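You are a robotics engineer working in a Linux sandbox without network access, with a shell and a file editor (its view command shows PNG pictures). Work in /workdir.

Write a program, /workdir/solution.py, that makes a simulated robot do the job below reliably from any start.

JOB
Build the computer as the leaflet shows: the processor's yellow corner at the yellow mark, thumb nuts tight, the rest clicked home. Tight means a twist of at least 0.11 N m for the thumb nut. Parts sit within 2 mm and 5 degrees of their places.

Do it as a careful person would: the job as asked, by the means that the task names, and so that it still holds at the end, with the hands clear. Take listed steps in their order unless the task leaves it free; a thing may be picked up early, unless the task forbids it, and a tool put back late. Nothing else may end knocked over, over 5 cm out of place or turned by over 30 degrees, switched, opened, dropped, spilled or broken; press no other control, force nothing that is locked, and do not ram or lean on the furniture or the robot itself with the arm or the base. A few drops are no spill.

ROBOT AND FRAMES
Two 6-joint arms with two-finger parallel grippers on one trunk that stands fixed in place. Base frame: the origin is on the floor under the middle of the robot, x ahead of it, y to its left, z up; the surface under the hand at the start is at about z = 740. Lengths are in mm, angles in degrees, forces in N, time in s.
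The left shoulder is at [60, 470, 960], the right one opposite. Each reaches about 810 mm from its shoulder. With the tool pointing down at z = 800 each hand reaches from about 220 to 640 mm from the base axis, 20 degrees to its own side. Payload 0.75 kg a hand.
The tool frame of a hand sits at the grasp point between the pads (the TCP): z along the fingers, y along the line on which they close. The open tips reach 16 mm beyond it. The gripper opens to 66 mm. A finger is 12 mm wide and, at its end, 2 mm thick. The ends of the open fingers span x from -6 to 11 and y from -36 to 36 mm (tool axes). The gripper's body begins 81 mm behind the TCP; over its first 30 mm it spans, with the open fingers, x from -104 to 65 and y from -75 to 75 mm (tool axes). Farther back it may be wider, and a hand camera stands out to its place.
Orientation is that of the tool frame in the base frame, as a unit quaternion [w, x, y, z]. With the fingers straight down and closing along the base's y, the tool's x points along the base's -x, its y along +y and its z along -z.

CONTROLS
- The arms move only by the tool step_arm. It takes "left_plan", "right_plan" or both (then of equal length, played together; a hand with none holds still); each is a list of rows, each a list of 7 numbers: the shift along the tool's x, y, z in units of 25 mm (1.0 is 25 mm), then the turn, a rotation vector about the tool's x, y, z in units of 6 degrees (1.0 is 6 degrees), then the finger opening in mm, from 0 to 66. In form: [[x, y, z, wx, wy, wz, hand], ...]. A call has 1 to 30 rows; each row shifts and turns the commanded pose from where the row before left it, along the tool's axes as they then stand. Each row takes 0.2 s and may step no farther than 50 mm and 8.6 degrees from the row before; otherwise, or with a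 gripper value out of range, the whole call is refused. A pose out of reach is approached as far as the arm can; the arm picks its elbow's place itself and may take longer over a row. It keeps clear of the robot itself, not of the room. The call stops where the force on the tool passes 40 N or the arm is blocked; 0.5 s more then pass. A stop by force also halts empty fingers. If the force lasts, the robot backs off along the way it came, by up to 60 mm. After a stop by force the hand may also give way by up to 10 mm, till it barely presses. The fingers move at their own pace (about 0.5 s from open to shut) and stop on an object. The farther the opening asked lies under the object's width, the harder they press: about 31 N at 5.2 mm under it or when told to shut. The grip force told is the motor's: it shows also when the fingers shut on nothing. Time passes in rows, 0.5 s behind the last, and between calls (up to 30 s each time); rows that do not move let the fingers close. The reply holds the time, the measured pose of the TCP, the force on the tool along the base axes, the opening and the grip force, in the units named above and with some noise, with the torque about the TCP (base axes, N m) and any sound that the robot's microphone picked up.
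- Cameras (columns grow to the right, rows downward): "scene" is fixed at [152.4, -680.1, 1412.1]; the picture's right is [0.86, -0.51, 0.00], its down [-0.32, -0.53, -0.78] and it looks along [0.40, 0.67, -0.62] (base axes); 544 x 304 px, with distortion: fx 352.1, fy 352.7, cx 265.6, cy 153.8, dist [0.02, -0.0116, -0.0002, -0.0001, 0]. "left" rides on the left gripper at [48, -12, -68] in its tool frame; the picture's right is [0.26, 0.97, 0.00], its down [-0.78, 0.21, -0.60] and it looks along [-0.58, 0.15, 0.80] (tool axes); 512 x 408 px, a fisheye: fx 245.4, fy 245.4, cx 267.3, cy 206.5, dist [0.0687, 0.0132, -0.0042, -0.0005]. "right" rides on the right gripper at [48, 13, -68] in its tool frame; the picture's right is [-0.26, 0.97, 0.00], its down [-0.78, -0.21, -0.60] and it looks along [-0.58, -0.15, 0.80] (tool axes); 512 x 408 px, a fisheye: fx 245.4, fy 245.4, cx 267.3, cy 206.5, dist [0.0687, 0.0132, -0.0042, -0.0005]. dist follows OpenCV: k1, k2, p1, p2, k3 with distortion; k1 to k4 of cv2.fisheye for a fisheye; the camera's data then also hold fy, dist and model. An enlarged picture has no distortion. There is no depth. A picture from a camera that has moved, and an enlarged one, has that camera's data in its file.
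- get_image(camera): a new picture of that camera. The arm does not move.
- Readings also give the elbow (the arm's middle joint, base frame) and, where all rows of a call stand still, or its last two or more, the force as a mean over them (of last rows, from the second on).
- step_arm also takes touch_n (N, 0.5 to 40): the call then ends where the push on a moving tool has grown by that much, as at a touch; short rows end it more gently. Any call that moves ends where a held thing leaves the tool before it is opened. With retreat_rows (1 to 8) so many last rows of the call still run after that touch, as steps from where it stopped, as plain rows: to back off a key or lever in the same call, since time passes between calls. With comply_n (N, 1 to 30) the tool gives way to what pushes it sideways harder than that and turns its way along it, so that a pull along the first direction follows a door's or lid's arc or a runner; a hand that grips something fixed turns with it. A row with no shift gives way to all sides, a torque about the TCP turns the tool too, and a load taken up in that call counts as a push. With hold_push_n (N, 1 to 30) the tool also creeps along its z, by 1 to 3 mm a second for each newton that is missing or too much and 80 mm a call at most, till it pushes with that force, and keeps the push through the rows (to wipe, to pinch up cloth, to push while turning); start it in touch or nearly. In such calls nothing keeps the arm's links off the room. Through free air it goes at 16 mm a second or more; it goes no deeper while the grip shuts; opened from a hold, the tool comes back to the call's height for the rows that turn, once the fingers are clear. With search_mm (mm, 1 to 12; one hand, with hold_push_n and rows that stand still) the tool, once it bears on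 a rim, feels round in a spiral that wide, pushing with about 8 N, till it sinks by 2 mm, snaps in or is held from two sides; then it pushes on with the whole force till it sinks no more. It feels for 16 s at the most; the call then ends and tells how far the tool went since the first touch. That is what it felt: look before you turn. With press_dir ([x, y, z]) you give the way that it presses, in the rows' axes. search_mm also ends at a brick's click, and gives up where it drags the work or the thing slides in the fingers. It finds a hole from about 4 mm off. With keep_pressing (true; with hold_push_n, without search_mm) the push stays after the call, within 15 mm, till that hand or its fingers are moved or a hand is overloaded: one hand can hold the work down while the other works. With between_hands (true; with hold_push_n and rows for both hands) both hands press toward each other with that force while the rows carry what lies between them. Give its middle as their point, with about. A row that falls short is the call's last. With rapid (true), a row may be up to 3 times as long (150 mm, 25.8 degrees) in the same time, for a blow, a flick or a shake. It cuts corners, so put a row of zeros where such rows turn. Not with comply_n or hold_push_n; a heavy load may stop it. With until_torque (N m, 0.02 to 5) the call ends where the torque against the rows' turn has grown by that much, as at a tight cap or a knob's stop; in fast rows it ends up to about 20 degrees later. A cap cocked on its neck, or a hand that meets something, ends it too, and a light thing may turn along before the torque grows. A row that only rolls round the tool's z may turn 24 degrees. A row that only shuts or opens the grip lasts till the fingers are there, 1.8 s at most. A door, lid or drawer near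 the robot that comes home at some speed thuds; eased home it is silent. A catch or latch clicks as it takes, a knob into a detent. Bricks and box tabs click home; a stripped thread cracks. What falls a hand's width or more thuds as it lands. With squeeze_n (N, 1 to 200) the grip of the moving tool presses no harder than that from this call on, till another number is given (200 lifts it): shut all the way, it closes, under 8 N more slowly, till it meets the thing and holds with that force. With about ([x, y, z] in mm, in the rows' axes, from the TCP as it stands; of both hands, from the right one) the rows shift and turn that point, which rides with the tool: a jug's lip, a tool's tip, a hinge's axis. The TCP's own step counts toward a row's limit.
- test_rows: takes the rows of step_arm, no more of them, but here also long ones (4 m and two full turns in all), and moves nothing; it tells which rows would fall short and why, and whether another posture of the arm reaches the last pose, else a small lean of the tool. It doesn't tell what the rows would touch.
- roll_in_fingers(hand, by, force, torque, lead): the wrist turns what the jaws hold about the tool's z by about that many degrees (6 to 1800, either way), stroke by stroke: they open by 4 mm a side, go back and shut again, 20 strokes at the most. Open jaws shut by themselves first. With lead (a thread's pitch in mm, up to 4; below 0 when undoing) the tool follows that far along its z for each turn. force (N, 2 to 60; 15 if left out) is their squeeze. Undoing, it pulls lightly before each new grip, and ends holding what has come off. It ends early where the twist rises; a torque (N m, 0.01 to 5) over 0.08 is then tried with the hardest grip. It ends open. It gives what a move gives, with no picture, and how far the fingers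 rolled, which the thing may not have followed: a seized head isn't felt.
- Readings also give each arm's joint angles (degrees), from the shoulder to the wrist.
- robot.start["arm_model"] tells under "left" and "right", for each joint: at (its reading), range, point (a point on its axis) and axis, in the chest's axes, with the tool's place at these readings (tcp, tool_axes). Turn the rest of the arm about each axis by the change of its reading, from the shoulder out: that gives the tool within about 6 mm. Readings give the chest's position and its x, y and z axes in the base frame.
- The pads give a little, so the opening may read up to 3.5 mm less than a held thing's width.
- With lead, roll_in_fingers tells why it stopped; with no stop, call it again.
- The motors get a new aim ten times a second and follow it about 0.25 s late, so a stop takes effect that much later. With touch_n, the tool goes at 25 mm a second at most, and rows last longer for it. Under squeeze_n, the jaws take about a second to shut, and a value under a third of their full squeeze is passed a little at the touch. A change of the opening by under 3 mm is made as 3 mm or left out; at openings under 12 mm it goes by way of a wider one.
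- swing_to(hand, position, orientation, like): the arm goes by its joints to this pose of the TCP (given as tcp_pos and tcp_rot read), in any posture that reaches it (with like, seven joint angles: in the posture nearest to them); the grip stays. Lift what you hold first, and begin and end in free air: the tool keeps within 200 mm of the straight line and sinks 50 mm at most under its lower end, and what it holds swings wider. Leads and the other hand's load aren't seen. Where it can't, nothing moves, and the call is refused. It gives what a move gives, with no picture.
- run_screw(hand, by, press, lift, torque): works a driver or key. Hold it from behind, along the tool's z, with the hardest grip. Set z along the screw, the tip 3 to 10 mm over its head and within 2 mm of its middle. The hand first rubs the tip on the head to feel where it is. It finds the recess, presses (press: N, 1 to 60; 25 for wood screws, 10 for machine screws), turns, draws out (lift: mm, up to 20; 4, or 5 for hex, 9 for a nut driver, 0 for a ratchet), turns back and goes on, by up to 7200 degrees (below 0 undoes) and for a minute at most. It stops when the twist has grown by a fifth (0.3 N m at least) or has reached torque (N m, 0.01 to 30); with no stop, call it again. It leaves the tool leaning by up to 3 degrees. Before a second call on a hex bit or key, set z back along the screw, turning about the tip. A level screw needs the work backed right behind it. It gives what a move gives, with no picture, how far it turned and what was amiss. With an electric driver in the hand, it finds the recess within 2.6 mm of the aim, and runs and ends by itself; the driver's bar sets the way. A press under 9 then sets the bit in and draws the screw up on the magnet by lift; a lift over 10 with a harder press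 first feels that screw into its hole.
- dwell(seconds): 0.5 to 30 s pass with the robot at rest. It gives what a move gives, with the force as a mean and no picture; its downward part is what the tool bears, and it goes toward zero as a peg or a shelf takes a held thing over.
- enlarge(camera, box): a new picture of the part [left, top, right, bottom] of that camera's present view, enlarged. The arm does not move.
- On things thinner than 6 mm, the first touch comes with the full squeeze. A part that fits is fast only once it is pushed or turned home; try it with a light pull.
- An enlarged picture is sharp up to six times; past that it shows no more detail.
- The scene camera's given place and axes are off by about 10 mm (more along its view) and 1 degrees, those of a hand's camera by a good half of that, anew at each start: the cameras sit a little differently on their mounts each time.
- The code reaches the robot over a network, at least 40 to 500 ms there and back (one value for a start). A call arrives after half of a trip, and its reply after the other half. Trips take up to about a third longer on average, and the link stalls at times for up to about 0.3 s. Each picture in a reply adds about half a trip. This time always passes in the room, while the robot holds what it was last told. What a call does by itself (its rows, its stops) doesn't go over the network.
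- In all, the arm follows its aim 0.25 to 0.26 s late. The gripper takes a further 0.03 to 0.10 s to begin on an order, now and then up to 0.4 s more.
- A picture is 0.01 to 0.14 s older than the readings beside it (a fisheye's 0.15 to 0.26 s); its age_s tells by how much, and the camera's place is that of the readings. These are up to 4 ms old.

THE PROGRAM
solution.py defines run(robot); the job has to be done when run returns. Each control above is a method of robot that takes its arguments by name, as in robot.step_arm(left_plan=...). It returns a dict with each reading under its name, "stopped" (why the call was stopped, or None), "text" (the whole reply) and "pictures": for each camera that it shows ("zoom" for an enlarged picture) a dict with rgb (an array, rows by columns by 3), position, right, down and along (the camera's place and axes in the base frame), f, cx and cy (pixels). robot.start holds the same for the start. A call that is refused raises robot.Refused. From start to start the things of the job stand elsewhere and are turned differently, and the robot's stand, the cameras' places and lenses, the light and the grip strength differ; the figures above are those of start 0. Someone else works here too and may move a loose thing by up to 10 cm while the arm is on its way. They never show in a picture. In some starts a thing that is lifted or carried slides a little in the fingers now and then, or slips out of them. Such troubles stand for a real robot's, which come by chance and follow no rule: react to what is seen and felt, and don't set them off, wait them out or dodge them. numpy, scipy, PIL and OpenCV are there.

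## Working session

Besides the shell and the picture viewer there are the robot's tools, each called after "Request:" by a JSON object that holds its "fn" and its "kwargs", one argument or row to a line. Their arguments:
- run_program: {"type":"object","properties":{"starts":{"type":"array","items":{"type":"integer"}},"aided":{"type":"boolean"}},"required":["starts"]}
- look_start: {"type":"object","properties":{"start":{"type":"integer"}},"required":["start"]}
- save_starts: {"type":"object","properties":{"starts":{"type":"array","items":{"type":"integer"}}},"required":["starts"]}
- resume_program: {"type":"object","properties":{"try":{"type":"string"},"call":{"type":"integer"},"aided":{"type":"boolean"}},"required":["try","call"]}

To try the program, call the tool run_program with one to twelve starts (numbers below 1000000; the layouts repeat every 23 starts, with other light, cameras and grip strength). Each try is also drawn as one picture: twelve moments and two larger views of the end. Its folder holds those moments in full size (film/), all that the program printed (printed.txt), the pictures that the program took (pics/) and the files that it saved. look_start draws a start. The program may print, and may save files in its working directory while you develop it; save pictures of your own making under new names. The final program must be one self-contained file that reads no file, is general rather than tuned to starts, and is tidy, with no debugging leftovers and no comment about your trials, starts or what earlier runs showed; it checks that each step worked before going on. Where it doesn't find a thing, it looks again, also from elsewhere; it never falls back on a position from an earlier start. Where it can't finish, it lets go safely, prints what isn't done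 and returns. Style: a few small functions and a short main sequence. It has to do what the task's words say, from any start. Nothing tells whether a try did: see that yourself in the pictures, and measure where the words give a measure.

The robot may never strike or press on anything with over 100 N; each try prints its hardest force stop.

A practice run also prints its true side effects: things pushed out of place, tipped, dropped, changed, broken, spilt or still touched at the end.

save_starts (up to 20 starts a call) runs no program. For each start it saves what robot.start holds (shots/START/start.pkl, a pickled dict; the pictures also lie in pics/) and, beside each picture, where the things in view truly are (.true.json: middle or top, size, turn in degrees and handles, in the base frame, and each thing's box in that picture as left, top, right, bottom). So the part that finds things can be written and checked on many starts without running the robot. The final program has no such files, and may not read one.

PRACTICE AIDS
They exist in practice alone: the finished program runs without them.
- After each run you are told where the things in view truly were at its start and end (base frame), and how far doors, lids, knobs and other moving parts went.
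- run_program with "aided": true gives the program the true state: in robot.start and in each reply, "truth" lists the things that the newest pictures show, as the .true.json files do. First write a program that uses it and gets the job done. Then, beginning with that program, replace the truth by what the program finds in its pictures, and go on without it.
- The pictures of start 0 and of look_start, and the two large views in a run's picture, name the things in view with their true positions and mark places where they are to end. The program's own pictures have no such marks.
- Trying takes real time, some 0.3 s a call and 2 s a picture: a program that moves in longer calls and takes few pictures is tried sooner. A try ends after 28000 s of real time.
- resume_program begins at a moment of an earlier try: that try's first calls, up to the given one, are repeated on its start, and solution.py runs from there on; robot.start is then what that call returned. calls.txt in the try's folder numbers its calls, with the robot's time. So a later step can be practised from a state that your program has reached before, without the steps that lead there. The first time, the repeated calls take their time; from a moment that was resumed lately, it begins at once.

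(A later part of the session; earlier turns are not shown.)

```bash
cd /workdir/dev; cat src/e_arm.py src/f_scene.py
```

```text
# ---------------------------------------------------------------- arm control

KIT_AT = np.array([500.0, -20, 748])
STIFFNESS = np.array([1050, 3800, 4500, 700, 1200, 400])
EYES = {'left': twist([47.7, -12.2, -68.2, -31.1, -24.05, 72.35]), 'right': twist([47.7, 12.7, -68.3, -25.72, -33.42, 100.78])}
OPEN = 66
# The errors of an arm's readings: joint offsets, flex of shoulder and elbow, place of the base, play in the joints.
OFFSET, FLEX, BASE, PLAY = slice(0, 6), slice(6, 8), slice(8, 11), slice(11, 17)
PLAY_SIZE = np.array([0.08, 0.08, 0.08, 0.15, 0.15, 0.15])
HAND_BALLS = np.array([(0, 0, -150, 45), (-65, 0, -118, 45), (0, 48, -92, 36), (0, -48, -92, 36), (0, 0, -92, 40), (48, 0, -72, 24),
                       (0, 35, -50, 30), (0, -35, -50, 30), (0, 25, -10, 26), (0, -25, -10, 26)])
CLOUD = np.vstack([np.zeros(3), np.random.default_rng(0).normal(size=(2000, 3))])
RADII = np.r_[np.full(7, 50), np.full(7, 42), HAND_BALLS[:, 3]]


class Trouble(Exception):
    """A step did not go as it should."""


class Arm:
    """One arm: its readings, the joint angles it is told, and what pictures have taught about its errors."""

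    def __init__(self, robot, side):
        self.robot, self.side, self.eye = robot, side, EYES[side]
        self.errors = np.r_[np.zeros(8), -KIT_AT, np.zeros(6)]
        self.doubt = np.diag(np.r_[1.5, 1.2, 1.5, 2.5, 2.5, 2.5, 1, 1, 15, 15, 1, PLAY_SIZE] ** 2)
        self.edges = np.zeros((2, 6))
        self.opening, self.held, self.grasp, self.aim, self.heard = OPEN, None, None, None, ''
        self.q = None
        self.read(robot.start)
        self.aim = self.q + self.slack(self.q).mean(0)
        self.sample = robot.start['pictures'][side]

    def read(self, reply):
        side = self.side
        w, *v = reply[side + '_tcp_rot']
        q = np.delete(reply[side + '_joint angles'], 2) * SIGNS[side]
        self.refine(q, frame(reply[side + '_tcp_pos'], Rotation.from_quat([*v, w]).as_matrix()))
        self.force, self.moment = np.array(reply[side + '_force']), np.array(reply[side + '_moment'])
        self.width = reply[side + '_grip_width']

    def refine(self, q, tool):
        """Take in joint readings, sharpened by the finer reading of the tool's pose."""
        J = jacobian(self.side, q)
        q = q + np.linalg.solve(J.T @ J + 2 * np.eye(6), J.T @ gap(tool, forward(self.side, q)))
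        if self.q is not None:
            keep = np.ones(17)
            keep[PLAY] = np.exp(-np.abs(q - self.q) / 6 - 0.05)
            self.errors, self.doubt = self.errors * keep, self.doubt * np.outer(keep, keep)
            self.doubt[PLAY, PLAY] += np.diag((1 - keep[PLAY] ** 2) * PLAY_SIZE ** 2)
        self.q = q

    def levers(self, q):
        """The lever (m) that a weight at the tool has on each joint."""
        return -np.degrees(jacobian(self.side, q)[2]) / 1000

    def joint_errors(self, q):
        """The matrix that turns the errors into angles at the joints."""
        M = np.zeros((6, 17))
        M[:, OFFSET] = M[:, PLAY] = np.eye(6)
        M[1:3, FLEX] = np.diag(self.levers(q)[1:3] - [0.5, 0.3])
        return M

    def true(self, q):
        return shifted(forward(self.side, q + self.joint_errors(q) @ self.errors), self.errors[BASE])

    @property
    def tool(self):
        return self.true(self.q)

    @property
    def shoulder(self):
        return SHOULDER[self.side] + self.errors[BASE]

    def solve(self, T, near=None):
        """The joint readings at which the tool truly stands at T."""
        q = inverse(self.side, shifted(T, -self.errors[BASE]), near)
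        return q - self.joint_errors(q) @ self.errors

    def margin(self, T, near=None):
        """How many degrees the tightest joint has to spare at T."""
        if stretch(self.side, shifted(T, -self.errors[BASE])) > 603:
            return -99.0
        q = self.solve(T, near)
        if np.linalg.norm((apply(T, [-30, 0, -170]) - self.errors[BASE])[:2]) < 230:
            return -99.0
        return min((q - LOWEST).min(), (HIGHEST - q).min(), abs(q[4]) - 8)

    def sensitivity(self):
        H = jacobian(self.side, self.q) @ self.joint_errors(self.q)
        H[:3, BASE] = np.eye(3)
        return H

    def learn(self, tool, doubt):
        """Kalman update from a sighting of the tool's true pose."""
        H = self.sensitivity()
        gain = self.doubt @ H.T @ np.linalg.inv(H @ self.doubt @ H.T + doubt)
        self.errors = self.errors + gain @ gap(tool, self.tool)
        self.doubt = self.doubt - gain @ H @ self.doubt

    def bodies(self, q=None):
        tool = self.tool if q is None else self.true(q)
        return [Body(shape, tool @ frame(Y * s * self.width / 2)) for shape, s in zip(FINGERS, (1, -1))] + [Body(PALM, tool)]

    def balls(self, q):
        """The middles of the balls that cover the arm."""
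        frames = chain(self.side, q + self.joint_errors(q) @ self.errors)
        shoulder, elbow, wrist = (frames[k][:3, 3] for k in (0, 2, 3))
        return np.vstack([np.linspace(shoulder, elbow, 7), np.linspace(elbow, wrist, 7),
                          apply(frames[-1], HAND_BALLS[:, :3])]) + self.errors[BASE]

    def slack(self, q):
        """How far the command must lead each joint to move it down and up its scale, against weight and friction."""
        lever = self.levers(q)
        sag = -lever * [0, 2.35, 1.4, 3.5, 3, 0]
        if self.held:
            sag = sag + self.bear(apply(inv(self.grasp.pose), self.held.shape.middle), self.held.kind.weight * Z, q)
        friction = np.array([0.25, 0.21 + abs(lever[1]), 0.35, 0.15, 0.17, 0.3])
        return np.array([sag - friction, sag + friction]) + self.edges

    def call(self, control, **arguments):
        reply = getattr(self.robot, control)(**arguments)
        self.read(reply)
        self.heard += ' '.join(line for line in reply['text'].splitlines() if 'sound' in line or 'click' in line)
        if self.held:
            self.held.pose = self.tool @ inv(self.grasp.pose)
        return reply

    def swing(self, aim):
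        T = forward(self.side, aim)
        *v, w = Rotation.from_matrix(T[:3, :3]).as_quat()
        self.call('swing_to', hand=self.side, position=T[:3, 3].tolist(), orientation=[w, *v],
                  like=np.insert(aim * SIGNS[self.side], 2, 0).tolist())
        self.aim, self.edges = aim, 0.6 * self.edges

    def send(self, aims, **options):
        """Play commanded joint angles as rows."""
        rows, last = [], self.aim
        for aim in aims:
            aim = np.clip(aim, LOWEST - [4, 3, 8, 9, 4, 4], HIGHEST + [4, 0.9, 6, 9, 5, 4])
            d = gap(forward(self.side, aim), forward(self.side, last))
            count = int(max(np.linalg.norm(d[:3]) / 42, np.linalg.norm(d[3:]) / 7.5, np.abs(aim - last).max() / 12)) + 1
            steps = np.linspace(last, aim, count + 1)
            for a, b in zip(steps, steps[1:]):
                d = untwist(inv(forward(self.side, a)) @ forward(self.side, b))
                rows.append((b, [*(d / [25, 25, 25, 6, 6, 6]).round(6).tolist(), float(self.opening)]))
            last = aim
        for start in range(0, len(rows), 30):
            some = rows[start:start + 30]
            reply = self.call('step_arm', **{self.side + '_plan': [row for _, row in some]}, **options)
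            self.aim = some[-1][0]
            if reply['stopped']:
                self.aim = self.q + self.slack(self.q).mean(0)
                raise Trouble('the %s arm stopped: %s' % (self.side, reply['stopped']))

    def follow(self, path, free=True, opening=None, **options):
        """Move through joint readings, leading each joint by its slack; in free air, learn that slack."""
        lead, last, aims, heading_ = self.aim - self.q, self.q, [], np.zeros(6)
        if opening is not None:
            self.opening, aims = opening, [self.aim]
        for q in path:
            lead = np.clip(lead + 10 * (q - last), *self.slack(q))
            heading_ = np.clip(heading_ + q - last, -0.3, 0.3)
            aims.append(q + lead)
            last = q
        before = self.q
        self.send(aims, **options)
        if free:
            self.learn_slack(heading_ * (np.abs(self.q - before) > 0.15))

    def learn_slack(self, moved):
        beyond = self.aim - self.q - self.slack(self.q)
        at_edge = [(moved < -0.1) | (beyond[0] < 0), (moved > 0.1) | (beyond[1] > 0)]
        self.edges = np.clip(self.edges + 0.35 * beyond * at_edge, -0.8, 0.8)
        self.edges[:, 3:] = self.edges[:, 3:].mean(0)

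    def line(self, start, goal, pace):
        """Joint readings along a straight line, `pace` mm apart and closer toward the end."""
        d = gap(goal, start)
        count = int(max(np.linalg.norm(d[:3]), 4 * np.linalg.norm(d[3:])) / pace) + 1
        shares = np.r_[np.arange(1, count) / count, 1 - 0.4 / count, 1 - 0.12 / count, 1]
        path = [self.q]
        for share in shares:
            path.append(self.solve(between(start, goal, share), path[-1]))
        return path[1:]

    def move(self, goal, pace=10, free=True):
        self.follow(self.line(self.tool, goal, pace), free)

    def nudge(self, goal, point, free=True):
        """Bring a point of the tool to its goal by a pure shift of the command, which leaves the wrist calm."""
        tool, J = self.tool, jacobian(self.side, self.q)
        J[:3] += np.cross(np.radians(J[3:].T), tool[:3, :3] @ point).T
        miss = np.r_[apply(goal, point) - apply(tool, point), gap(goal, tool)[3:]]
        band, per_mm = self.slack(self.q), np.linalg.inv(jacobian(self.side, self.aim))[:, :3]
        shift, before = np.zeros(3), self.q
        for size in (5, 2, 0.7, 0.25):
            shifts = shift + size * CLOUD
            lead = np.clip(self.aim - self.q, *band) + shifts @ per_mm.T
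            left = miss - (lead - np.clip(lead, *band)) @ J.T
            shift = shifts[(((left / [0.3, 0.3, 1, 1, 1, 1]) ** 2).sum(1) + (shifts ** 2).sum(1) / 150).argmin()]
        self.send([inverse(self.side, shifted(forward(self.side, self.aim), shift), self.aim)])
        if free:
            self.learn_slack(self.q - before)

    def miss(self, goal, point):
        return apply(goal, point) - apply(self.tool, point)

    def settle(self, goal, point=PINCH, within=(0.6, 1.5, 0.9), tries=6):
        """Correct the tool until a point of it is close enough to its goal: sideways, in height and in angle."""
        for _ in range(tries):
            miss, askew = self.miss(goal, point), np.abs(gap(goal, self.tool)[3:]).max()
            if askew > within[2] or miss[2] > within[1] or np.linalg.norm(miss) > 5:
                self.follow([self.solve(goal, self.q)] * 2)
            elif np.hypot(*miss[:2]) > within[0] or miss[2] < -within[1]:
                self.nudge(goal, point)
            else:
                return True
        return False

    def lower(self, goal, point, entry):
        """Creep straight down to a pose, or until something bears the tool; tells the height that is left.

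        The last of the way before the height `entry` is only taken when the point is well in line.
        """
        stuck = waited = 0
        while stuck < 3 and self.miss(goal, point)[2] < -0.4:
            *aside, height = -self.miss(goal, point)
            wait = entry + 0.5 < height < entry + 3 and np.hypot(*aside) > 0.7 and waited < 3
            step = 0.2 if wait else min(2.5, max(1.6, height - entry - 2.2)) if height > entry else 2.5
            self.nudge(shifted(goal, max(height - step, -0.8) * Z), point, free=height - step > entry + 0.5)
            waited += wait
            stuck = stuck + 1 if not wait and height + self.miss(goal, point)[2] < 0.4 else 0
            say('  lower', -self.miss(goal, point), self.force)
        return -self.miss(goal, point)[2]

    def grip(self, opening, squeeze=200):
        self.opening = float(np.clip(opening, 0, OPEN))
        self.send([self.aim], squeeze_n=squeeze)

    def bear(self, point, force, q):
        """The lead of each joint that makes a point of the tool push with a force."""
        lever = self.true(q)[:3, :3] @ point
        J = jacobian(self.side, q)
        return (np.degrees(J[:3]).T @ force + J[3:].T @ np.cross(lever, force)) / STIFFNESS

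    def press(self, point, force, rows=4):
        """Push a point of the tool with a force from where it stands, and wait for it to give."""
        sag = self.slack(self.q)
        lead = self.bear(point, force, self.q)
        lead = lead + sag.mean(0) + np.clip(lead, *(sag - sag.mean(0)))
        self.send(list(np.linspace(self.aim, self.q + lead, rows + 1)[1:]) + [self.q + lead])

    def relax(self):
        self.send(np.linspace(self.aim, self.q + self.slack(self.q).mean(0), 4)[1:])


# ---------------------------------------------------------------- the scene as the robot knows it

FLOOR = np.diag([0.02, 0.02, 0.02, 0.004, 0.004, 0.004])


class Scene:
    """The bench, the parts and both arms, kept in line with the hand cameras' pictures."""

    def __init__(self, robot):
        self.robot = robot
        self.bench, self.leaflet = Body(BENCH, frame()), Body(LEAFLET, frame())
        self.parts = [Part(kind, home) for kind in KINDS.values() for home in kind.homes]
        self.arms = [Arm(robot, side) for side in SHOULDER]

    def other(self, arm):
        return self.arms[arm is self.arms[0]]

    def hands(self):
        return [body for arm in self.arms for body in arm.bodies()]

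    def things(self):
        return [self.bench, self.leaflet] + [part for part in self.parts if part.seen]

    def marks(self, without=()):
        return [self.bench] + [part for part in self.parts if part.sure and part not in without]

    def pictures(self, arm, point=None, radius=None):
        """The whole view of a hand's camera at rest, and an enlarged one of a ball round a point."""
        arm.call('dwell', seconds=0.5)
        wide, found = Shot(arm.sample, arm.tool @ arm.eye), []
        if point is not None and wide.inside(wide.project(point), 20):
            half = np.clip(wide.f[0] * radius / np.linalg.norm(point - wide.pose[:3, 3]), 40, 130)
            middle = np.clip(wide.project(point), half, wide.size - half)
            reply = self.robot.enlarge(camera=arm.side, box=[int(v) for v in (*(middle - half), *(middle + half))])
            found = [reply['pictures']['zoom']]
        found.insert(0, self.robot.get_image(camera=arm.side)['pictures'][arm.side])
        return [Shot(picture, wide.pose) for picture in found]

    def locate(self, arm, shots, marks=None, search=True):
        """Find the camera among the things whose places are sure, and learn the arm's errors from that."""
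        marks = marks or self.marks()
        others = self.hands() + [body for body in self.things() if body not in marks]
        for widen in (1.3, 3) if search else (1.3,):
            H, tool = arm.sensitivity(), arm.tool
            spread = widen * np.linalg.cholesky(H @ arm.doubt @ H.T + np.diag([1, 1, 1, 0.1, 0.1, 0.1]))
            fit = Fit(shots, marks, others, frame(tool[:3, 3]), spread, search)
            if fit.score > 0.45 and fit.count > 60:
                arm.learn(inv(fit.move) @ tool, 4 * fit.doubt + FLOOR)
                break
        for shot in shots:
            shot.pose = arm.tool @ arm.eye
        if arm.held:
            arm.held.pose = arm.tool @ inv(arm.grasp.pose)
        return fit.score > 0.45

    def look(self, arm, point=None, radius=45, without=(), close=None):
        """Take a whole picture and an enlarged one; the things in `close` have the last word on the camera's place."""
        shots = self.pictures(arm, point, radius)
        self.locate(arm, shots[:1], self.marks(without))
        if len(shots) > 1:
            shots[1].pose = shots[0].pose
            self.locate(arm, shots, close or self.marks(without), search=False)
        return shots

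    def track_build(self, shots, spread=3):
        """The plate slides on the mat when it is pushed: follow it with all that is on it."""
        build = [part for part in self.parts if part.fitted]
        others = self.hands() + [body for body in self.things() if body not in build]
        fit = Fit(shots, build, others, frame(build[0].middle), spread * np.array([1, 1, 0.02, 0.01, 0.01, 0.4]))
        for part in build if fit.good else ():
            part.pose = fit.move @ part.pose
        say('build', fit.score, fit.change)
        return fit.good

    def calibrate_eye(self, arm, shots):
        """Find where the camera sits on its hand from the outline of the open fingers."""
        for spread in ([5, 5, 6, 0.4, 0.4, 0.4], [3, 3, 4, 0.3, 0.3, 0.3]):
            for shot in shots:
                shot.pose = arm.tool @ arm.eye
            fit = Fit(shots, arm.bodies()[:2], [], shots[0].pose, spread)
            arm.eye = inv(arm.tool) @ inv(fit.move) @ shots[0].pose

    def find_kit(self, shots):
        """Shift the kit under the first pictures until its colours match them."""
        xs, ys = np.meshgrid(np.arange(-200, 200, 14.0), np.arange(-440, 440, 14.0))
        eye = np.array([0, 0, 5000.0])
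        rays = unit(np.c_[xs.ravel(), ys.ravel(), np.zeros(xs.size)] - eye)
        depth, _, _, colour = cast([self.bench] + self.parts, eye, rays)
        points, model = eye + rays * depth[:, None], hue(colour)
        shifts = np.array([(x, y, 0) for x in range(-120, 121, 10) for y in range(-180, 181, 10)], float)
        total = np.zeros(len(shifts))
        for shot in shots:
            pixels = shot.project(points + shifts[:, None])
            seen = lookup(cv2.GaussianBlur(shot.rgb, (0, 0), 4), pixels)
            w = (shot.inside(pixels) & (seen.max(-1) > 55))[..., None]
            a, b = (w * (v - (w * v).sum(1, keepdims=True) / (1 + w.sum(1, keepdims=True))) for v in (hue(seen), model))
            total += (a * b).sum((1, 2)) / np.sqrt(((a * a).sum((1, 2)) + 3) * ((b * b).sum((1, 2)) + 3))
        for arm in self.arms:
            arm.errors[BASE] -= shifts[total.argmax()]

    def fit(self, part, shots, spread, at=None):
        others = self.hands() + [body for body in self.things() if body is not part]
        return Fit(shots, [part], others, frame(part.middle if at is None else at), spread)

    def measure(self, part, shots, prior, at=None):
        """Correct a part's pose from one camera's shots, which tell its distance poorly.

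        `prior` is the covariance of its error about a point; returns the fit and what is left of that.
        """
        base = frame(part.middle if at is None else at)
        fit = self.fit(part, shots, 1.5 * np.linalg.cholesky(prior), base[:3, 3])
        if not fit.good:
            return fit, prior
        sight = np.r_[unit(part.middle - shots[0].pose[:3, 3]), 0, 0, 0]
        gain = prior @ np.linalg.inv(prior + 4 * fit.doubt + FLOOR + 6 * np.outer(sight, sight))
        part.pose = base @ twist(gain @ fit.change) @ inv(base) @ part.pose
        return fit, prior - gain @ prior

    def look_at_held(self, arm, point, radius, spread=(1.2, 0.6, 1.2, 0.8, 3, 0.8), close=None):
        """Measure how a part sits in the fingers, with the same hand's camera."""
        shots = self.look(arm, point, radius, close=close)
        tool = arm.tool
        axes = np.kron(np.eye(2), tool[:3, :3]) * spread
        fit, arm.grasp.doubt = self.measure(arm.held, shots, axes @ axes.T, apply(tool, PINCH))
        arm.grasp.pose = inv(arm.held.pose) @ tool
        snap('held %.2f' % fit.score, shots)
        return fit.good

    def watch_held(self, arm, point, radius, close=None):
        """Measure where a held part is with the other hand's camera, and share its error between arm and grasp."""
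        shots = self.look(self.other(arm), point, radius, close=close)
        H = arm.sensitivity()
        fit, _ = self.measure(arm.held, shots, H @ arm.doubt @ H.T + arm.grasp.doubt, apply(arm.tool, PINCH))
        if fit.good:
            arm.learn(arm.held.pose @ arm.grasp.pose, arm.grasp.doubt + FLOOR)
            arm.grasp.pose = inv(arm.held.pose) @ arm.tool
        snap('watch %.2f' % fit.score, shots)
        return fit.good
```

```bash
cd /workdir/dev; cat src/g_plan.py src/h_skills.py src/i_screw.py
```

```text
# ---------------------------------------------------------------- planning

TIP_SKIN, ROOT_SKIN, PALM_SKIN = Shape(FINGER[:1]).skin(4), Shape(FINGER[1:]).skin(10), PALM.skin(12)
BALL = unit([(x, y, z) for x in (-1, 0, 1) for y in (-1, 0, 1) for z in (-1, 0, 1) if x or y or z])


def hand_skin(arm, opening):
    """Points on a hand in the tool frame, and the room that each of them wants."""
    fingers = [(skin + Y * opening / 2) * [1, s, 1] for skin in (TIP_SKIN, ROOT_SKIN) for s in (1, -1)]
    camera = apply(EYES[arm.side], 10.5 * BALL - 11 * Z)
    points = np.vstack(fingers + [camera, PALM_SKIN])
    return points, np.interp(points[:, 2], [-100, -60, 0], [5, 3.5, 0])


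def room(scene, arm, tool, opening, moved=None):
    """The room that a hand has to spare at a pose, with some parts put at other poses."""
    points, wanted = hand_skin(arm, opening)
    points, moved = apply(tool, points), moved or {}
    bodies = [scene.bench, scene.leaflet] + [Body(p.shape, moved.get(p, p.pose)) for p in scene.parts if p.seen or p in moved]
    return min((body.distance(points) - wanted).min() for body in bodies)


def headroom(scene, arm, tool):
    """The room round a hand and its load on the way somewhere."""
    points = hand_skin(arm, arm.width)[0][::3]
    if arm.held:
        points = np.vstack([points, apply(inv(arm.grasp.pose), arm.held.kind.skin)])
    points = apply(tool, points)
    bodies = [scene.bench, scene.leaflet] + [p for p in scene.parts if p.seen and p is not arm.held]
    return min(body.distance(points).min() for body in bodies)


def gape(grasp):
    """How far to open the fingers round a part."""
    return min(OPEN, grasp.width + 11 + grasp.width * abs(grasp.skew) / 60)


def reach_cost(arm, tool):
    """What it costs to work at a pose: infinite out of reach, and more near the joints' limits."""
    margin = min(arm.margin(tool), arm.margin(shifted(tool, 25 * Z)) + 2) if arm.margin(tool) > 0 else -1
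    return 3 * np.exp(-margin / 2.5) if margin > 0 else np.inf


def room_cost(scene, arm, part, pose, grasp):
    spare = min(room(scene, arm, shifted(pose @ grasp.pose, lift * Z), gape(grasp), {part: pose}) for lift in (0, 14))
    return 2 * np.exp(-spare) if spare > 0 else np.inf


def elbow_room(scene, arm, q, other_q=None):
    """The room between an arm and the other one."""
    other = scene.other(arm)
    balls = other.balls(other.q if other_q is None else other_q)
    return (np.linalg.norm(arm.balls(q)[:, None] - balls, axis=2) - RADII - RADII[:, None]).min()


def travel(scene, arm, goal, shoo=True):
    """Carry a hand to a pose, high enough to clear everything."""
    start = arm.tool
    for height in np.arange(min(start[2, 3], goal[2, 3]), 330, 15):
        high = [shifted(T, Z * max(0, height - T[2, 3])) for T in (start, goal)]
        ends = arm.solve(high[0], arm.q), arm.solve(high[1])
        count = int(max(np.abs(ends[1] - ends[0]).max() / 7, np.linalg.norm(gap(*high)[:3]) / 30)) + 2
        across = list(np.linspace(*ends, count))
        if all(headroom(scene, arm, arm.true(q)) > 24 for q in across):
            break
    down = [arm.solve(between(high[1], goal, s), ends[1]) for s in np.linspace(0, 1, int((high[1] - goal)[2, 3] / 15) + 2)]
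    if shoo and min(elbow_room(scene, arm, q) for q in across + down) < 25:
        park(scene, scene.other(arm))
    if high[0][2, 3] > start[2, 3] + 1:
        arm.follow(arm.line(start, high[0], 15)[:-2])
    arm.swing(arm.q + arm.slack(arm.q).mean(0))
    if min(abs(q[4]) for q in across) < 12:
        for q in across[4::5] + across[-1:]:
            arm.swing(q + arm.slack(q).mean(0))
        across = []
    arm.follow(across + down)


def park(scene, arm):
    side = np.sign(SHOULDER[arm.side][1])
    travel(scene, arm, frame(arm.shoulder + [230, -60 * side, 20], aimed(-15 * side, 0)), shoo=False)


def viewpoint(arm, point, azimuth, tilt, roll, distance):
    """The tool pose from which a hand's camera sees a point just past the fingers."""
    R = aimed(azimuth, tilt, roll) @ rot(18 * Y)
    return frame(point - distance * aimed(azimuth, tilt)[:, 2] - R @ arm.eye[:3, 3], R)


def visible(scene, camera, points, other, q, without):
    """The share of some points that a camera can see past the other arm, at these joint angles, and the parts."""
    rays, far = unit(points - camera), np.linalg.norm(points - camera, axis=1)
    bodies = other.bodies(q) + [scene.bench, scene.leaflet] + [p for p in scene.parts if p.seen and p not in without]
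    balls = other.balls(q)[:16] - camera
    along = np.clip(rays @ balls.T, 0, far[:, None])
    hidden = ((balls ** 2).sum(1) - 2 * along * (rays @ balls.T) + along ** 2 < RADII[:16] ** 2).any(1)
    return np.mean((cast(bodies, camera, rays)[0] > far - 1) & ~hidden)


def watch(scene, arm, part, pose, tool, start):
    """Take a free hand to where it sees a part well at a pose, out of the way of the other hand's trip there."""
    points, point = apply(pose, part.kind.skin[::max(1, len(part.kind.skin) // 60)]), apply(pose, part.shape.middle)
    other = scene.other(arm)
    q, closing = other.solve(tool), heading(tool[:3, 1])
    trip = [q, other.solve(start), *np.linspace(*(other.solve(shifted(T, 60 * Z)) for T in (tool, start)), 5)]
    options = []
    for azimuth, tilt, roll, distance in product(range(-180, 180, 15), (25, 38, 50, 60), (0, 180), (170, 220, 280, 340)):
        tool = viewpoint(arm, point, azimuth, tilt, roll, distance + part.shape.radius / 2)
        if arm.margin(tool) > 4 and all(elbow_room(scene, arm, arm.solve(tool), at) > 35 for at in trip):
            options.append((distance / 400 + np.sin(np.radians(azimuth - closing)) ** 2 + abs(tilt - 48) / 40
                            + np.abs(arm.solve(tool) - arm.q).max() / 400, tool))
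    best = np.inf, None
    for cost, tool in sorted(options, key=lambda option: option[0]):
        if cost < best[0] and headroom(scene, arm, tool) > 28:
            cost += 3 * (1 - visible(scene, (tool @ arm.eye)[:3, 3], points, other, q, [part]))
            best = min(best, (cost, tool), key=lambda option: option[0])
    arm.opening = OPEN
    travel(scene, arm, best[1])
    build = [other for other in scene.parts if other.fitted]
    shots = scene.pictures(arm)
    scene.locate(arm, shots, scene.marks(build))
    scene.track_build(shots)
    snap('post', scene.look(arm, point, part.shape.radius + 25))


def plan_direct(scene, part, goal, arms=None):
    """The best hand, grasp and final pose for taking a part straight to its goal."""
    options = []
    ends = [(abs(wrap(turn)) / 900, goal @ frame(R=rot(Z * turn))) for turn in part.kind.turns]
    for arm in arms or scene.arms:
        known = {}
        for grasp in part.kind.grasps:
            cost = grasp.cost + reach_cost(arm, part.pose @ grasp.pose)
            for extra, end in ends if cost < np.inf else ():
                key = ((end @ grasp.pose).round(2) + 0.0).tobytes()
                if key not in known:
                    known[key] = reach_cost(arm, end @ grasp.pose)
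                options.append((cost + known[key] + extra, arm, grasp, end))
    best = (np.inf,)
    for cost, arm, grasp, end in sorted(options, key=lambda option: option[0])[:400]:
        if cost >= best[0]:
            break
        cost += room_cost(scene, arm, part, end, grasp)
        if cost < best[0]:
            cost += room_cost(scene, arm, part, part.pose, grasp)
        if cost < best[0]:
            best = cost, arm, grasp, end
    return best


# ---------------------------------------------------------------- picking and placing

def begin(scene):
    """Find the kit and each camera's place in the first pictures."""
    shots = [Shot(arm.sample, arm.tool @ arm.eye) for arm in scene.arms]
    for arm, shot in zip(scene.arms, shots):
        scene.calibrate_eye(arm, [shot])
        shot.pose = arm.tool @ arm.eye
    scene.find_kit(shots)
    for arm, shot in zip(scene.arms, shots):
        for _ in range(2):
            shot.pose = arm.tool @ arm.eye
            scene.locate(arm, [shot])
        snap('begin', [shot])


SURVEY = ((-100, 300, -10, 0, 0), (60, 270, -10, 30, 70), (-110, 90, -45, 10, -80), (60, 60, -45, 35, 0))


def survey(scene):
    """Look over the whole bench with both hands."""
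    shots = []
    for arm in scene.arms:
        side = np.sign(SHOULDER[arm.side][1])
        for x, y, azimuth, tilt, roll in SURVEY:
            travel(scene, arm, viewpoint(arm, np.array([x, y * side, 0]), azimuth * side, tilt, roll * side, 300))
            shots += scene.look(arm)
            snap('survey', shots[-1:]); say(arm.errors[:11], arm.margin(arm.tool))
    return shots


def pick(scene, arm, part, grasp, squeeze=200):
    """Close in on a part with a look at each stage, grip it and lift it."""
    arm.opening = gape(grasp)
    travel(scene, arm, shifted(part.pose @ grasp.pose, 45 * Z))
    for height, spread in ((20, [3, 3, 0.5, 0.5, 0.5, 3]), (0, [1, 1, 0.3, 0.3, 0.3, 1])):
        shots = scene.look(arm, part.middle, part.shape.radius, without=[part])
        fit, _ = scene.measure(part, shots, np.diag(spread) ** 2)
        say('pick look', fit.score, untwist(part.pose)); snap('pick', shots)
        arm.move(shifted(part.pose @ grasp.pose, height * Z), 6)
    ok = arm.settle(part.pose @ grasp.pose, within=(1.0, 1.2, 1.0))
    say('at grasp', ok, gap(arm.tool, part.pose @ grasp.pose))
    arm.grip(0, squeeze)
    say('gripped', arm.width, gap(arm.tool, part.pose @ grasp.pose), arm.force)
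    arm.held, arm.grasp, part.sure = part, Grasp(inv(part.pose) @ arm.tool, grasp.width, 0, grasp.skew), False
    before = arm.grasp.pose
    arm.move(shifted(arm.tool, 25 * Z), 5)
    ok = scene.look_at_held(arm, part.middle, part.shape.radius, (1.5, 1.5, 1.5, 2, 3, 2))
    say('lifted', ok, arm.width, untwist(before @ inv(arm.grasp.pose)), untwist(part.pose), arm.force)


def foot(arm):
    """Where the held part's foot is in the tool frame."""
    return inv(arm.grasp.pose)[:3, 3]


def sight(scene, arm, goal, host):
    """Measure the held part against what it goes into, with both cameras."""
    part = arm.held
    point, radius = (part.middle + goal[:3, 3]) / 2, part.shape.radius + 12
    a = scene.look_at_held(arm, point, radius, close=[host])
    own = gap(part.pose, goal)
    b = scene.watch_held(arm, point, radius, close=[host])
    say('sight', a, b, own, gap(part.pose, goal))
    return a or b


def like(part, goal):
    """The goal, turned about its axis as the part now stands if the part is round."""
    if part.kind.turns is not ANY_TURN:
        return goal
    return goal @ frame(R=rot(Z * rotvec(inv(goal) @ part.pose)[2]))


def align(scene, arm, goal, host, height):
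    """Bring the held part to some height over its goal, by sight."""
    askew = np.clip(40 / arm.held.shape.radius, 0.4, 1.2)
    for _ in range(4):
        sight(scene, arm, goal, host)
        hover = shifted(like(arm.held, goal), height * Z)
        miss = gap(arm.held.pose, hover)
        if np.hypot(*miss[:2]) < 1.5 and -2 < miss[2] < 3 and np.abs(miss[3:]).max() < askew:
            return
        if np.linalg.norm(miss[:3]) > 5:
            arm.move(shifted(hover, 1.5 * Z) @ arm.grasp.pose, 4)
        ok = arm.settle(hover @ arm.grasp.pose, foot(arm), (1, 1.5, 0.8 * askew), 4)
        say(' settled', ok, gap(arm.held.pose, hover))


# ---------------------------------------------------------------- thumb nuts

PITCH, RUN, STRIDE = 0.8, 4.7, 7


def plan_strokes(scene, nut, seat):
    """The hand, and the longest sweep of grasps round a nut's head that it can make clockwise."""
    best = (0,)
    for arm, tilt, roll in product(scene.arms, (0, 15, 25, 35, 45, 55, 65), (0, 180)):
        R = [aimed(azimuth, tilt, roll) for azimuth in range(180, -360, -STRIDE)]
        tools = [frame(seat[:3, 3] + 37 * Z - turn @ PINCH, turn) for turn in R]
        sweep = []
        for tool, margin in zip(tools, [min(arm.margin(tool), arm.margin(shifted(tool, 20 * Z))) for tool in tools]):
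            fits = margin > 2 and room(scene, arm, tool, 32, {nut: seat}) > 1
            sweep = sweep + [tool] if fits else []
            worth = min(len(sweep), 26) - tilt / 30
            if worth > best[0]:
                best = worth, arm, sweep[-26:]
    return best[1:]


def screw(scene, nut, seat):
    """Turn a nut down its stud, stroke by stroke, until the fingers slip on it."""
    arm, sweep = plan_strokes(scene, nut, seat)
    say('strokes', arm.side, len(sweep) * STRIDE, angle(sweep[0][:3, 2], -Z))
    arm.opening = 32
    travel(scene, arm, shifted(sweep[len(sweep) // 2], 30 * Z))
    snap('screw', scene.look(arm, nut.middle, 35))
    arm.move(shifted(sweep[len(sweep) // 2], RUN * Z), 5)
    done, twists = 0, []
    while done < 8 * 360:
        lift = max(0, RUN - PITCH * done / 360) * Z
        back = [arm.solve(shifted(tool, lift)) for tool in sweep[:(len(sweep) if done else len(sweep) // 2)][::-1]]
        arm.follow(back + back[-1:], opening=32)
        miss = arm.miss(shifted(sweep[0], lift), PINCH)
        if done < 360:
            arm.settle(shifted(sweep[0], lift), within=(1, 1.5, 2))
        arm.follow([arm.solve(shifted(tool, lift - Z)) for tool in sweep + sweep[-1:]], False, opening=0)
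        done += STRIDE * (len(sweep) - 1)
        twists.append(arm.moment[2])
        g = scene.robot.get_image(camera=arm.side)
        say(done, miss, arm.miss(shifted(sweep[-1], lift), PINCH), arm.moment, arm.force, arm.width, [(t['centre'], t['yaw'], t['tilt']) for t in g.get('truth', ()) if 'nut' in t['name'] and np.hypot(*(np.array(t['centre']) - KIT_AT - seat[:3, 3])[:2]) < 15])
        if arm.width < 10 or (len(twists) > 4 and min(twists[-2:]) > np.median(twists) + 0.07):
            break
    arm.grip(32)
    arm.move(shifted(arm.tool, 30 * Z), 6)
```

```bash
cd /workdir/dev; cat h.py xc.py x5.py build.py vw.py lib.py
```

```text
# ======== development harness
import pickle, base64, traceback, time, zlib
np.set_printoptions(precision=2,suppress=True,linewidth=200)
class Counted:
    def __init__(s, robot, n): s._r=robot; s.n=n; s.start=robot.start; s.Refused=robot.Refused; s.last=robot.start; s.t=0; s.truth={}
    def __getattr__(s,k):
        f=getattr(s._r,k)
        def g(**a):
            if k!='test_rows': s.n+=1
            r=f(**a)
            if 'time_s' in r: s.last=r; s.t=r['time_s']
            extra=[l for l in r['text'].split('\n') if l.strip() and not l.startswith(('left_','right_','time_s','chest','left joints allow','right joints allow'))]
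            if extra and k not in ('get_image','enlarge'): SAY.append('   #%d %s: '%(s.n,k)+' | '.join(extra)[:260])
            if 'truth' in r: s.truth=r['truth']
            return r
        return g
def get_state(scene):
    ix={id(p):i for i,p in enumerate(scene.parts)}
    arms=[dict({k:v for k,v in vars(a).items() if k not in ('robot','held','grasp','sample')},sample=dict(a.sample,rgb=np.zeros(a.sample['rgb'].shape[:2]+(0,))),held=ix.get(id(a.held)),grasp=dict(vars(a.grasp)) if a.grasp else None) for a in scene.arms]
    parts=[{k:v for k,v in vars(p).items() if k not in ('shape','kind')} for p in scene.parts]
    rest={k:v for k,v in vars(scene).items() if k not in ('robot','arms','parts','bench','leaflet')}
    return pickle.dumps((arms,parts,rest))
def set_state(blob,robot=None):
    arms,parts,rest=pickle.loads(blob)
    scene=Scene.__new__(Scene); scene.robot=robot; vars(scene).update(rest)
    scene.bench, scene.leaflet = Body(BENCH, frame()), Body(LEAFLET, frame())
    scene.parts=[Part(kind, home) for kind in KINDS.values() for home in kind.homes]
    for p,d in zip(scene.parts,parts): vars(p).update(d)
    scene.arms=[]
    for d in arms:
        a=Arm.__new__(Arm); vars(a).update(d); a.robot=robot
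        a.held=None if d['held'] is None else scene.parts[d['held']]
        if d['grasp']: a.grasp=Grasp.__new__(Grasp); vars(a.grasp).update(d['grasp'])
        scene.arms.append(a)
    return scene
LOG=[]; CK={}; G={}
def snap(label,shots=()):
    sc=G['scene']
    LOG.append((sc.robot.n,label,[({k:v for k,v in vars(s).items() if k not in ('slopes','rgb')},cv2.imencode('.jpg',s.rgb,[1,96])[1]) for s in shots],get_state(sc)))
SAY=[]
def say(*a):
    r=G['scene'].robot; SAY.append(' '.join(map(str,['[%d %.0fs]'%(r.n,r.t),*[round(float(x),2) if isinstance(x,(float,np.floating)) else x for x in a]])))
def checkpoint(name):
    sc=G['scene']
    sc.arms[0].call('dwell',seconds=0.5)
    CK[name]=(sc.robot.n,get_state(sc)); say('checkpoint',name)
def run(robot):
    try:
        if RESUME:
            n,blob=pickle.loads(zlib.decompress(base64.b64decode(RESUME)))
            r=Counted(robot,n); G['scene']=set_state(blob,r)
        else:
            r=Counted(robot,0); G['scene']=Scene(r)
        experiment(G['scene'])
    except Exception: SAY.append(traceback.format_exc(limit=-6)); print(traceback.format_exc(limit=-1)[-200:])
    finally:
        say('end'); open('say.txt','w').write('\n'.join(SAY)+'\n'); pickle.dump(LOG,open('log.pkl','wb')); pickle.dump(CK,open('ck.pkl','wb'))
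def truth(scene,arm,name,near=None):
    g=scene.robot.get_image(camera=arm.side)
    say('truth',[(np.array(t['centre'])-KIT_AT,t['yaw'],t['tilt']) for t in g.get('truth',()) if name in t['name'] and (near is None or np.hypot(*(np.array(t['centre'])-KIT_AT-near)[:2])<40)])
def carry(scene,part,host,seat,entry,arms=None):
    cost,arm,grasp,end=plan_direct(scene,part,host.pose@frame(seat),arms)
    say(part.kind.name,arm.side,cost,untwist(grasp.pose),angle(grasp.pose[:3,2],-Z),grasp.skew)
    rel=inv(host.pose)@end
    watch(scene,scene.other(arm),part,shifted(end,entry*Z),shifted(end,(entry+6)*Z)@grasp.pose,part.pose@grasp.pose)
    end=scene.end=host.pose@rel
    pick(scene,arm,part,grasp)
    travel(scene,arm,shifted(end,(entry+14)*Z)@arm.grasp.pose)
    return arm,end
def insert(scene,arm,end,host,entry,home,force=6,tries=6):
    for k in range(tries):
        align(scene,arm,end,host,entry+6)
        end=like(arm.held,end)
        left=arm.lower(end@arm.grasp.pose,foot(arm),entry)
        if left>home:
            arm.press(foot(arm),-force*Z); left=gap(arm.held.pose,end)[2]; say('pressed',gap(arm.held.pose,end),arm.force)
        sight(scene,arm,end,host)
        if gap(arm.held.pose,end)[2]<home: return True
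        arm.relax(); arm.move(shifted(arm.tool,(entry+7-left)*Z),4)
    return False
def release(scene,arm):
    part=arm.held; arm.relax(); arm.held=None; arm.grip(gape(arm.grasp)); arm.move(shifted(arm.tool,30*Z),5)
    sh=scene.look(scene.other(arm),part.middle,part.shape.radius+10); f,_=scene.measure(part,sh,np.diag([1,1,2,1,1,1.])**2); say('released',f.score,untwist(part.pose)); snap('rel',sh)
def done(scene,part,pose):
    part.pose=pose; part.sure=part.fitted=True
import os,re
def push(scene,arm,end,forces=(6,12,18,24,30)):
    for f in forces:
        arm.press(foot(arm),-f*Z); say('press',f,gap(arm.held.pose,end),arm.force,arm.width,arm.q[1])
def one(scene,i,host,seat,entry,go=True,forces=(6,12,18,24,30)):
    part=scene.parts[i]
    arm,end=carry(scene,part,host,seat,entry)
    align(scene,arm,end,host,entry+6)
    checkpoint('over%d'%i)
    if not go: return
    end=like(arm.held,end)
    arm.lower(end@arm.grasp.pose,foot(arm),entry)
    sight(scene,arm,end,host)
    push(scene,arm,end,forces)
    sight(scene,arm,end,host)
    release(scene,arm); done(scene,part,end); truth(scene,arm,part.kind.name.split()[-1],part.middle)
    checkpoint('in%d'%i)
def experiment(scene):
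    k=int(re.findall(r'\d+',os.getcwd())[-1]); say(os.getcwd())
    begin(scene); survey(scene)
    plate,board=scene.parts[:2]
    for p in scene.parts[4:8]: p.sure=False
    job={29:'A',52:'A',75:'B',98:'C',121:'D',144:'E'}.get(k,'A')
    if job!='D':
        arm,end=carry(scene,board,plate,(45,40,18),11)
        assert insert(scene,arm,end,plate,11,2)
        release(scene,arm); done(scene,board,end); checkpoint('board')
    if job=='A':
        one(scene,2,board,(42,12,4),2.4); one(scene,3,board,(42,12,8),10.5,forces=(6,)); one(scene,8,scene.parts[3],(0,0,32),4)
    if job=='B':
        one(scene,10,board,(31,-65,2),6); one(scene,11,board,(31,-87,2),6)
    if job=='C': one(scene,12,board,(-88,38,2),7,False)
    if job=='E': one(scene,13,board,(-52,10,2),7,False)
    if job=='D':
        one(scene,14,plate,(-30,-110,11),17); one(scene,15,plate,(95,-94,10),22); one(scene,16,plate,(95,-126,10),22)
# python build.py experiment.py [run-folder checkpoint]
import sys,glob,pickle,base64,zlib
src=''.join(open(f).read() for f in sorted(glob.glob('/workdir/dev/src/*.py')))
res=None
if len(sys.argv)>2:
    d=glob.glob('/workdir/runs/%s*'%sys.argv[2])[0]; ck=pickle.load(open(d+'/ck.pkl','rb'))[sys.argv[3]]
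    res=base64.b64encode(zlib.compress(pickle.dumps(ck))); print('resume',d.split('/')[-1],'call',ck[0])
open('/workdir/solution.py','w').write(src+open('/workdir/dev/h.py').read()+'RESUME=%r\n'%res+open('/workdir/dev/xc.py').read()+open(sys.argv[1]).read())
# python vw.py run 'indices' cols [scale] [raw]   : overlays of logged looks
exec(open('/workdir/dev/lib.py').read()); exec(open('/workdir/dev/h.py').read())
def load(run): return pickle.load(open(glob.glob('/workdir/runs/%s*'%run)[0]+'/log.pkl','rb'))
def unpack(entry):
    n,label,shots,state=entry; out=[]
    for d,j in shots:
        s=Shot.__new__(Shot); vars(s).update(d); s.slopes={}; s.rgb=cv2.imdecode(j,1); out.append(s)
    return set_state(state),out
if __name__=='__main__':
    L=load(sys.argv[1])
    if len(sys.argv)==2:
        print('; '.join('%d:#%d %s'%(i,e[0],e[1]) for i,e in enumerate(L))); sys.exit()
    ims=[];lab=[]; mode=sys.argv[5] if len(sys.argv)>5 else ''
    for i in eval(sys.argv[2]):
        sc,shots=unpack(L[i])
        for s in shots[-1:] if 'z' in mode else shots[:1] if 'w' in mode else shots:
            k=float(sys.argv[4])*512/max(s.size)
            s0=s.rgb; s.rgb=(255*(s.rgb/255.)**.75).astype(np.uint8)
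            if 'r' in mode: im=cv2.resize(s.rgb[:,:,::-1],None,fx=k,fy=k,interpolation=cv2.INTER_CUBIC)
            else: im=overlay(s,[sc.bench]+[p for p in sc.parts if p.seen]+sc.hands(),[],k,7/k)
            ims.append(im); lab.append('%d #%d %s'%(i,L[i][0],L[i][1]))
    show(mont(ims,int(sys.argv[3]),1,lab))
# loads the solution's modules for offline work
import glob,pickle,sys,time,os,json
for f in sorted(glob.glob('/workdir/dev/src/*.py')): exec(compile(open(f).read(),f,'exec'),globals())
sys.path.insert(0,'/workdir/dev')
from mont import mont
np.set_printoptions(precision=2,suppress=True,linewidth=200)
_t=open('/workdir/dev/dv.py').read(); exec(_t[_t.index('def overlay'):])
class Fake:
    def __init__(s,n): s.start=pickle.load(open(f'/workdir/shots/{n}/start.pkl','rb'))
OFF={2:(50,0),9:(50,0),19:(50,0),5:(0,-50),16:(0,-50),21:(0,-50),7:(50,-50),8:(0,50),18:(0,50),17:(0,-100),22:(0,100)}
```

```bash
cd /workdir/runs; grep -h "   #" 03[0-9]_*/say.txt 029*/say.txt | sed 's/#[0-9]*//; s/[-0-9.]\+/N/g' | sort | uniq -c | sort -rn | head -30; tail -25 035_start29/say.txt | cut -c1-220
```

```text
      6     step_arm: heard: snap
      1     step_arm: heard: poptail: cannot open '035_start29/say.txt' for reading: No such file or directory
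```

```bash
cd /workdir/runs; grep -n "press\|heard\|sight\|released\|lower" 035_start75/say.txt | tail -50 | cut -c1-170; ls -d 03*
```

```text
93:[188 217s]   lower [ 1.45 -0.21  6.61] [-1.8  3.1  0.8]
94:[189 218s]   lower [0.04 0.07 1.83] [ 0.3 -0.6 -3.1]
95:[190 219s]   lower [0.14 0.62 0.09] [-3.9  3.1 -1. ]
96:[194 219s] sight True True [-0.35  0.33  0.11  0.15  0.36 -0.2 ] [ 0.14  0.46  0.1   0.28  0.18 -0.14]
97:[199 227s] released 0.64 [45.94 40.85 17.52  0.28  0.12  0.01]
106:[227 268s] sight True True [-5.08  3.67 19.64 -0.32  3.11  0.82] [-3.56  4.01 18.49  0.04  1.2   0.53]
108:[233 274s] sight True True [-2.02 -1.83 11.46 -1.15  3.35  0.47] [ 0.39 -1.63 12.85 -0.4   0.17 -0.05]
110:[240 280s] sight True True [-2.1   0.07 11.51 -0.48  2.97  0.75] [ 0.29  0.44 11.4   0.18 -0.13  0.27]
112:[242 285s]   lower [-0.01  0.6   9.39] [ 2.2  3.2 -0.1]
113:[243 286s]   lower [-0.25 -0.57  5.91] [ 2.   2.7 -1.9]
114:[244 287s]   lower [-0.3  -0.19  3.97] [-1.3 -0.4  1.4]
115:[245 288s]   lower [-0.02  0.1   3.64] [-6.6 -5.5  3.4]
116:[246 289s]   lower [0.72 0.65 2.77] [-6.  -5.8  4.7]
117:[247 290s]   lower [0.93 0.77 2.76] [-3.1 -2.2  4.2]
118:[248 291s]   lower [1.68 0.75 1.89] [-1.8 -0.1  5.4]
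119:[249 292s]   lower [2.32 0.94 1.5 ] [1.9 2.4 6. ]
120:[250 293s]   lower [-0.39 -0.36 -0.55] [3.6 2.3 1.2]
121:[254 293s] sight True True [-2.19 -1.77  0.24 -1.02  3.48  1.17] [-1.25 -1.62  0.02 -0.79  1.22  0.76]
122:[255 298s] press 6 [-2.08 -1.33 -0.89 -0.76  1.3   0.77] [ 0.1 -0.2  8.2] 5.8 59.95
123:[256 300s] press 12 [-2.03 -1.23 -1.24 -0.78  1.29  0.71] [ 1.2  0.2 16.7] 5.8 60.06
124:   #257 step_arm: heard: snap
125:[257 302s] press 18 [-2.08 -1.26 -2.32 -0.75  1.43  0.5 ] [-0.3 -0.2 20.3] 5.8 60.29
126:[258 303s] press 24 [-2.22 -1.1  -2.63 -0.69  1.66  0.37] [ 0.1 -0.9 27.2] 5.8 60.47
127:[259 305s] press 30 [-2.39 -1.12 -3.25 -0.5   1.82  0.21] [ 1.8  1.9 30.9] 6.0 60.51
128:[263 305s] sight True True [-2.44 -1.86 -2.44 -0.96  3.83  1.06] [-1.05 -1.77 -1.17 -0.49  0.84  0.55]
129:   #264 step_arm: heard: pop
130:   #265 step_arm: heard: snap
131:[268 313s] released 0.62 [ 74.75 -27.82  21.91  -1.43  -0.16  -0.07]
141:[298 357s] sight True True [-3.52  4.07 19.78 -0.47  0.71  0.55] [ 0.63  4.33 20.13 -0.47 -3.29  0.85]
143:[303 362s] sight True True [-2.48  0.88 11.27  0.44  3.38 -0.19] [-1.02  1.05 12.98  0.46  1.04  0.13]
145:[310 369s] sight True True [-1.61 -0.21  9.34  0.29  2.21 -0.34] [ 0.37 -0.12 11.1   0.24 -0.21  0.07]
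147:[312 374s]   lower [ 1.17  0.01 12.63] [ 2.9  2.2 -1.3]
148:[313 375s]   lower [-0.45 -0.77  6.73] [ 3.1  2.2 -1.7]
149:[314 376s]   lower [-0.19 -0.4   7.04] [ 1.6  1.  -0.7]
150:[315 377s]   lower [0.21 0.48 5.29] [4.2 3.6 0.1]
151:[316 378s]   lower [0.84 0.03 4.31] [ 3.4  2.9 -0.5]
152:[317 379s]   lower [ 0.82 -0.07  4.14] [2.5 0.3 0.4]
153:[318 380s]   lower [ 1.07 -0.05  3.89] [2.8 1.4 1.4]
154:[319 381s]   lower [1.13 0.21 3.25] [3.8 2.5 3.1]
155:[320 382s]   lower [1.12 0.27 3.42] [3.  2.7 3.5]
156:[321 383s]   lower [1.05 0.3  3.54] [3.5 2.7 2.9]
157:[322 384s]   lower [1.12 0.3  3.54] [3.7 2.8 3.7]
158:[326 384s] sight True True [-0.4   0.98  2.16  1.29  0.89  0.24] [ 0.95  1.07  4.03  1.29 -1.28  0.54]
159:[327 388s] press 6 [ 0.97  0.65  3.04  1.26 -1.1   0.48] [ 0.7  0.7 11.7] 5.8 62.99
160:[328 390s] press 12 [ 0.88  0.76  2.94  1.36 -1.16  0.59] [ 1.9  1.5 18. ] 5.8 62.77
161:[329 392s] press 18 [ 0.69  0.57  2.77  1.37 -1.    0.42] [-0.4 -0.4 20.8] 5.8 62.92
162:[330 394s] press 24 [ 0.8   0.59  2.46  1.53 -1.03  0.45] [ 2.2  1.  29.5] 5.8 62.75
163:[331 395s] press 30 [-0.02  0.65 -1.29  1.74 -0.81  0.47] [ 5.9  5.3 31. ] 6.0 62.78
164:[335 395s] sight True True [-0.17  1.16 -0.13  2.51  2.03 -0.15] [ 2.57  1.52  2.83  2.55 -2.15  0.54]
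165:[340 403s] released 0.56 [ 79.35 -47.37  32.08   5.33  -1.36   0.97]
030_start52
031_start52
032_start52
033_start52
033_start53
033_start54
033_start55
034_start52
034_start53
034_start54
035_start121
035_start144
035_start52
035_start75
035_start98
036_start52
037_start52
037_start75
038_start98
039_start144
```

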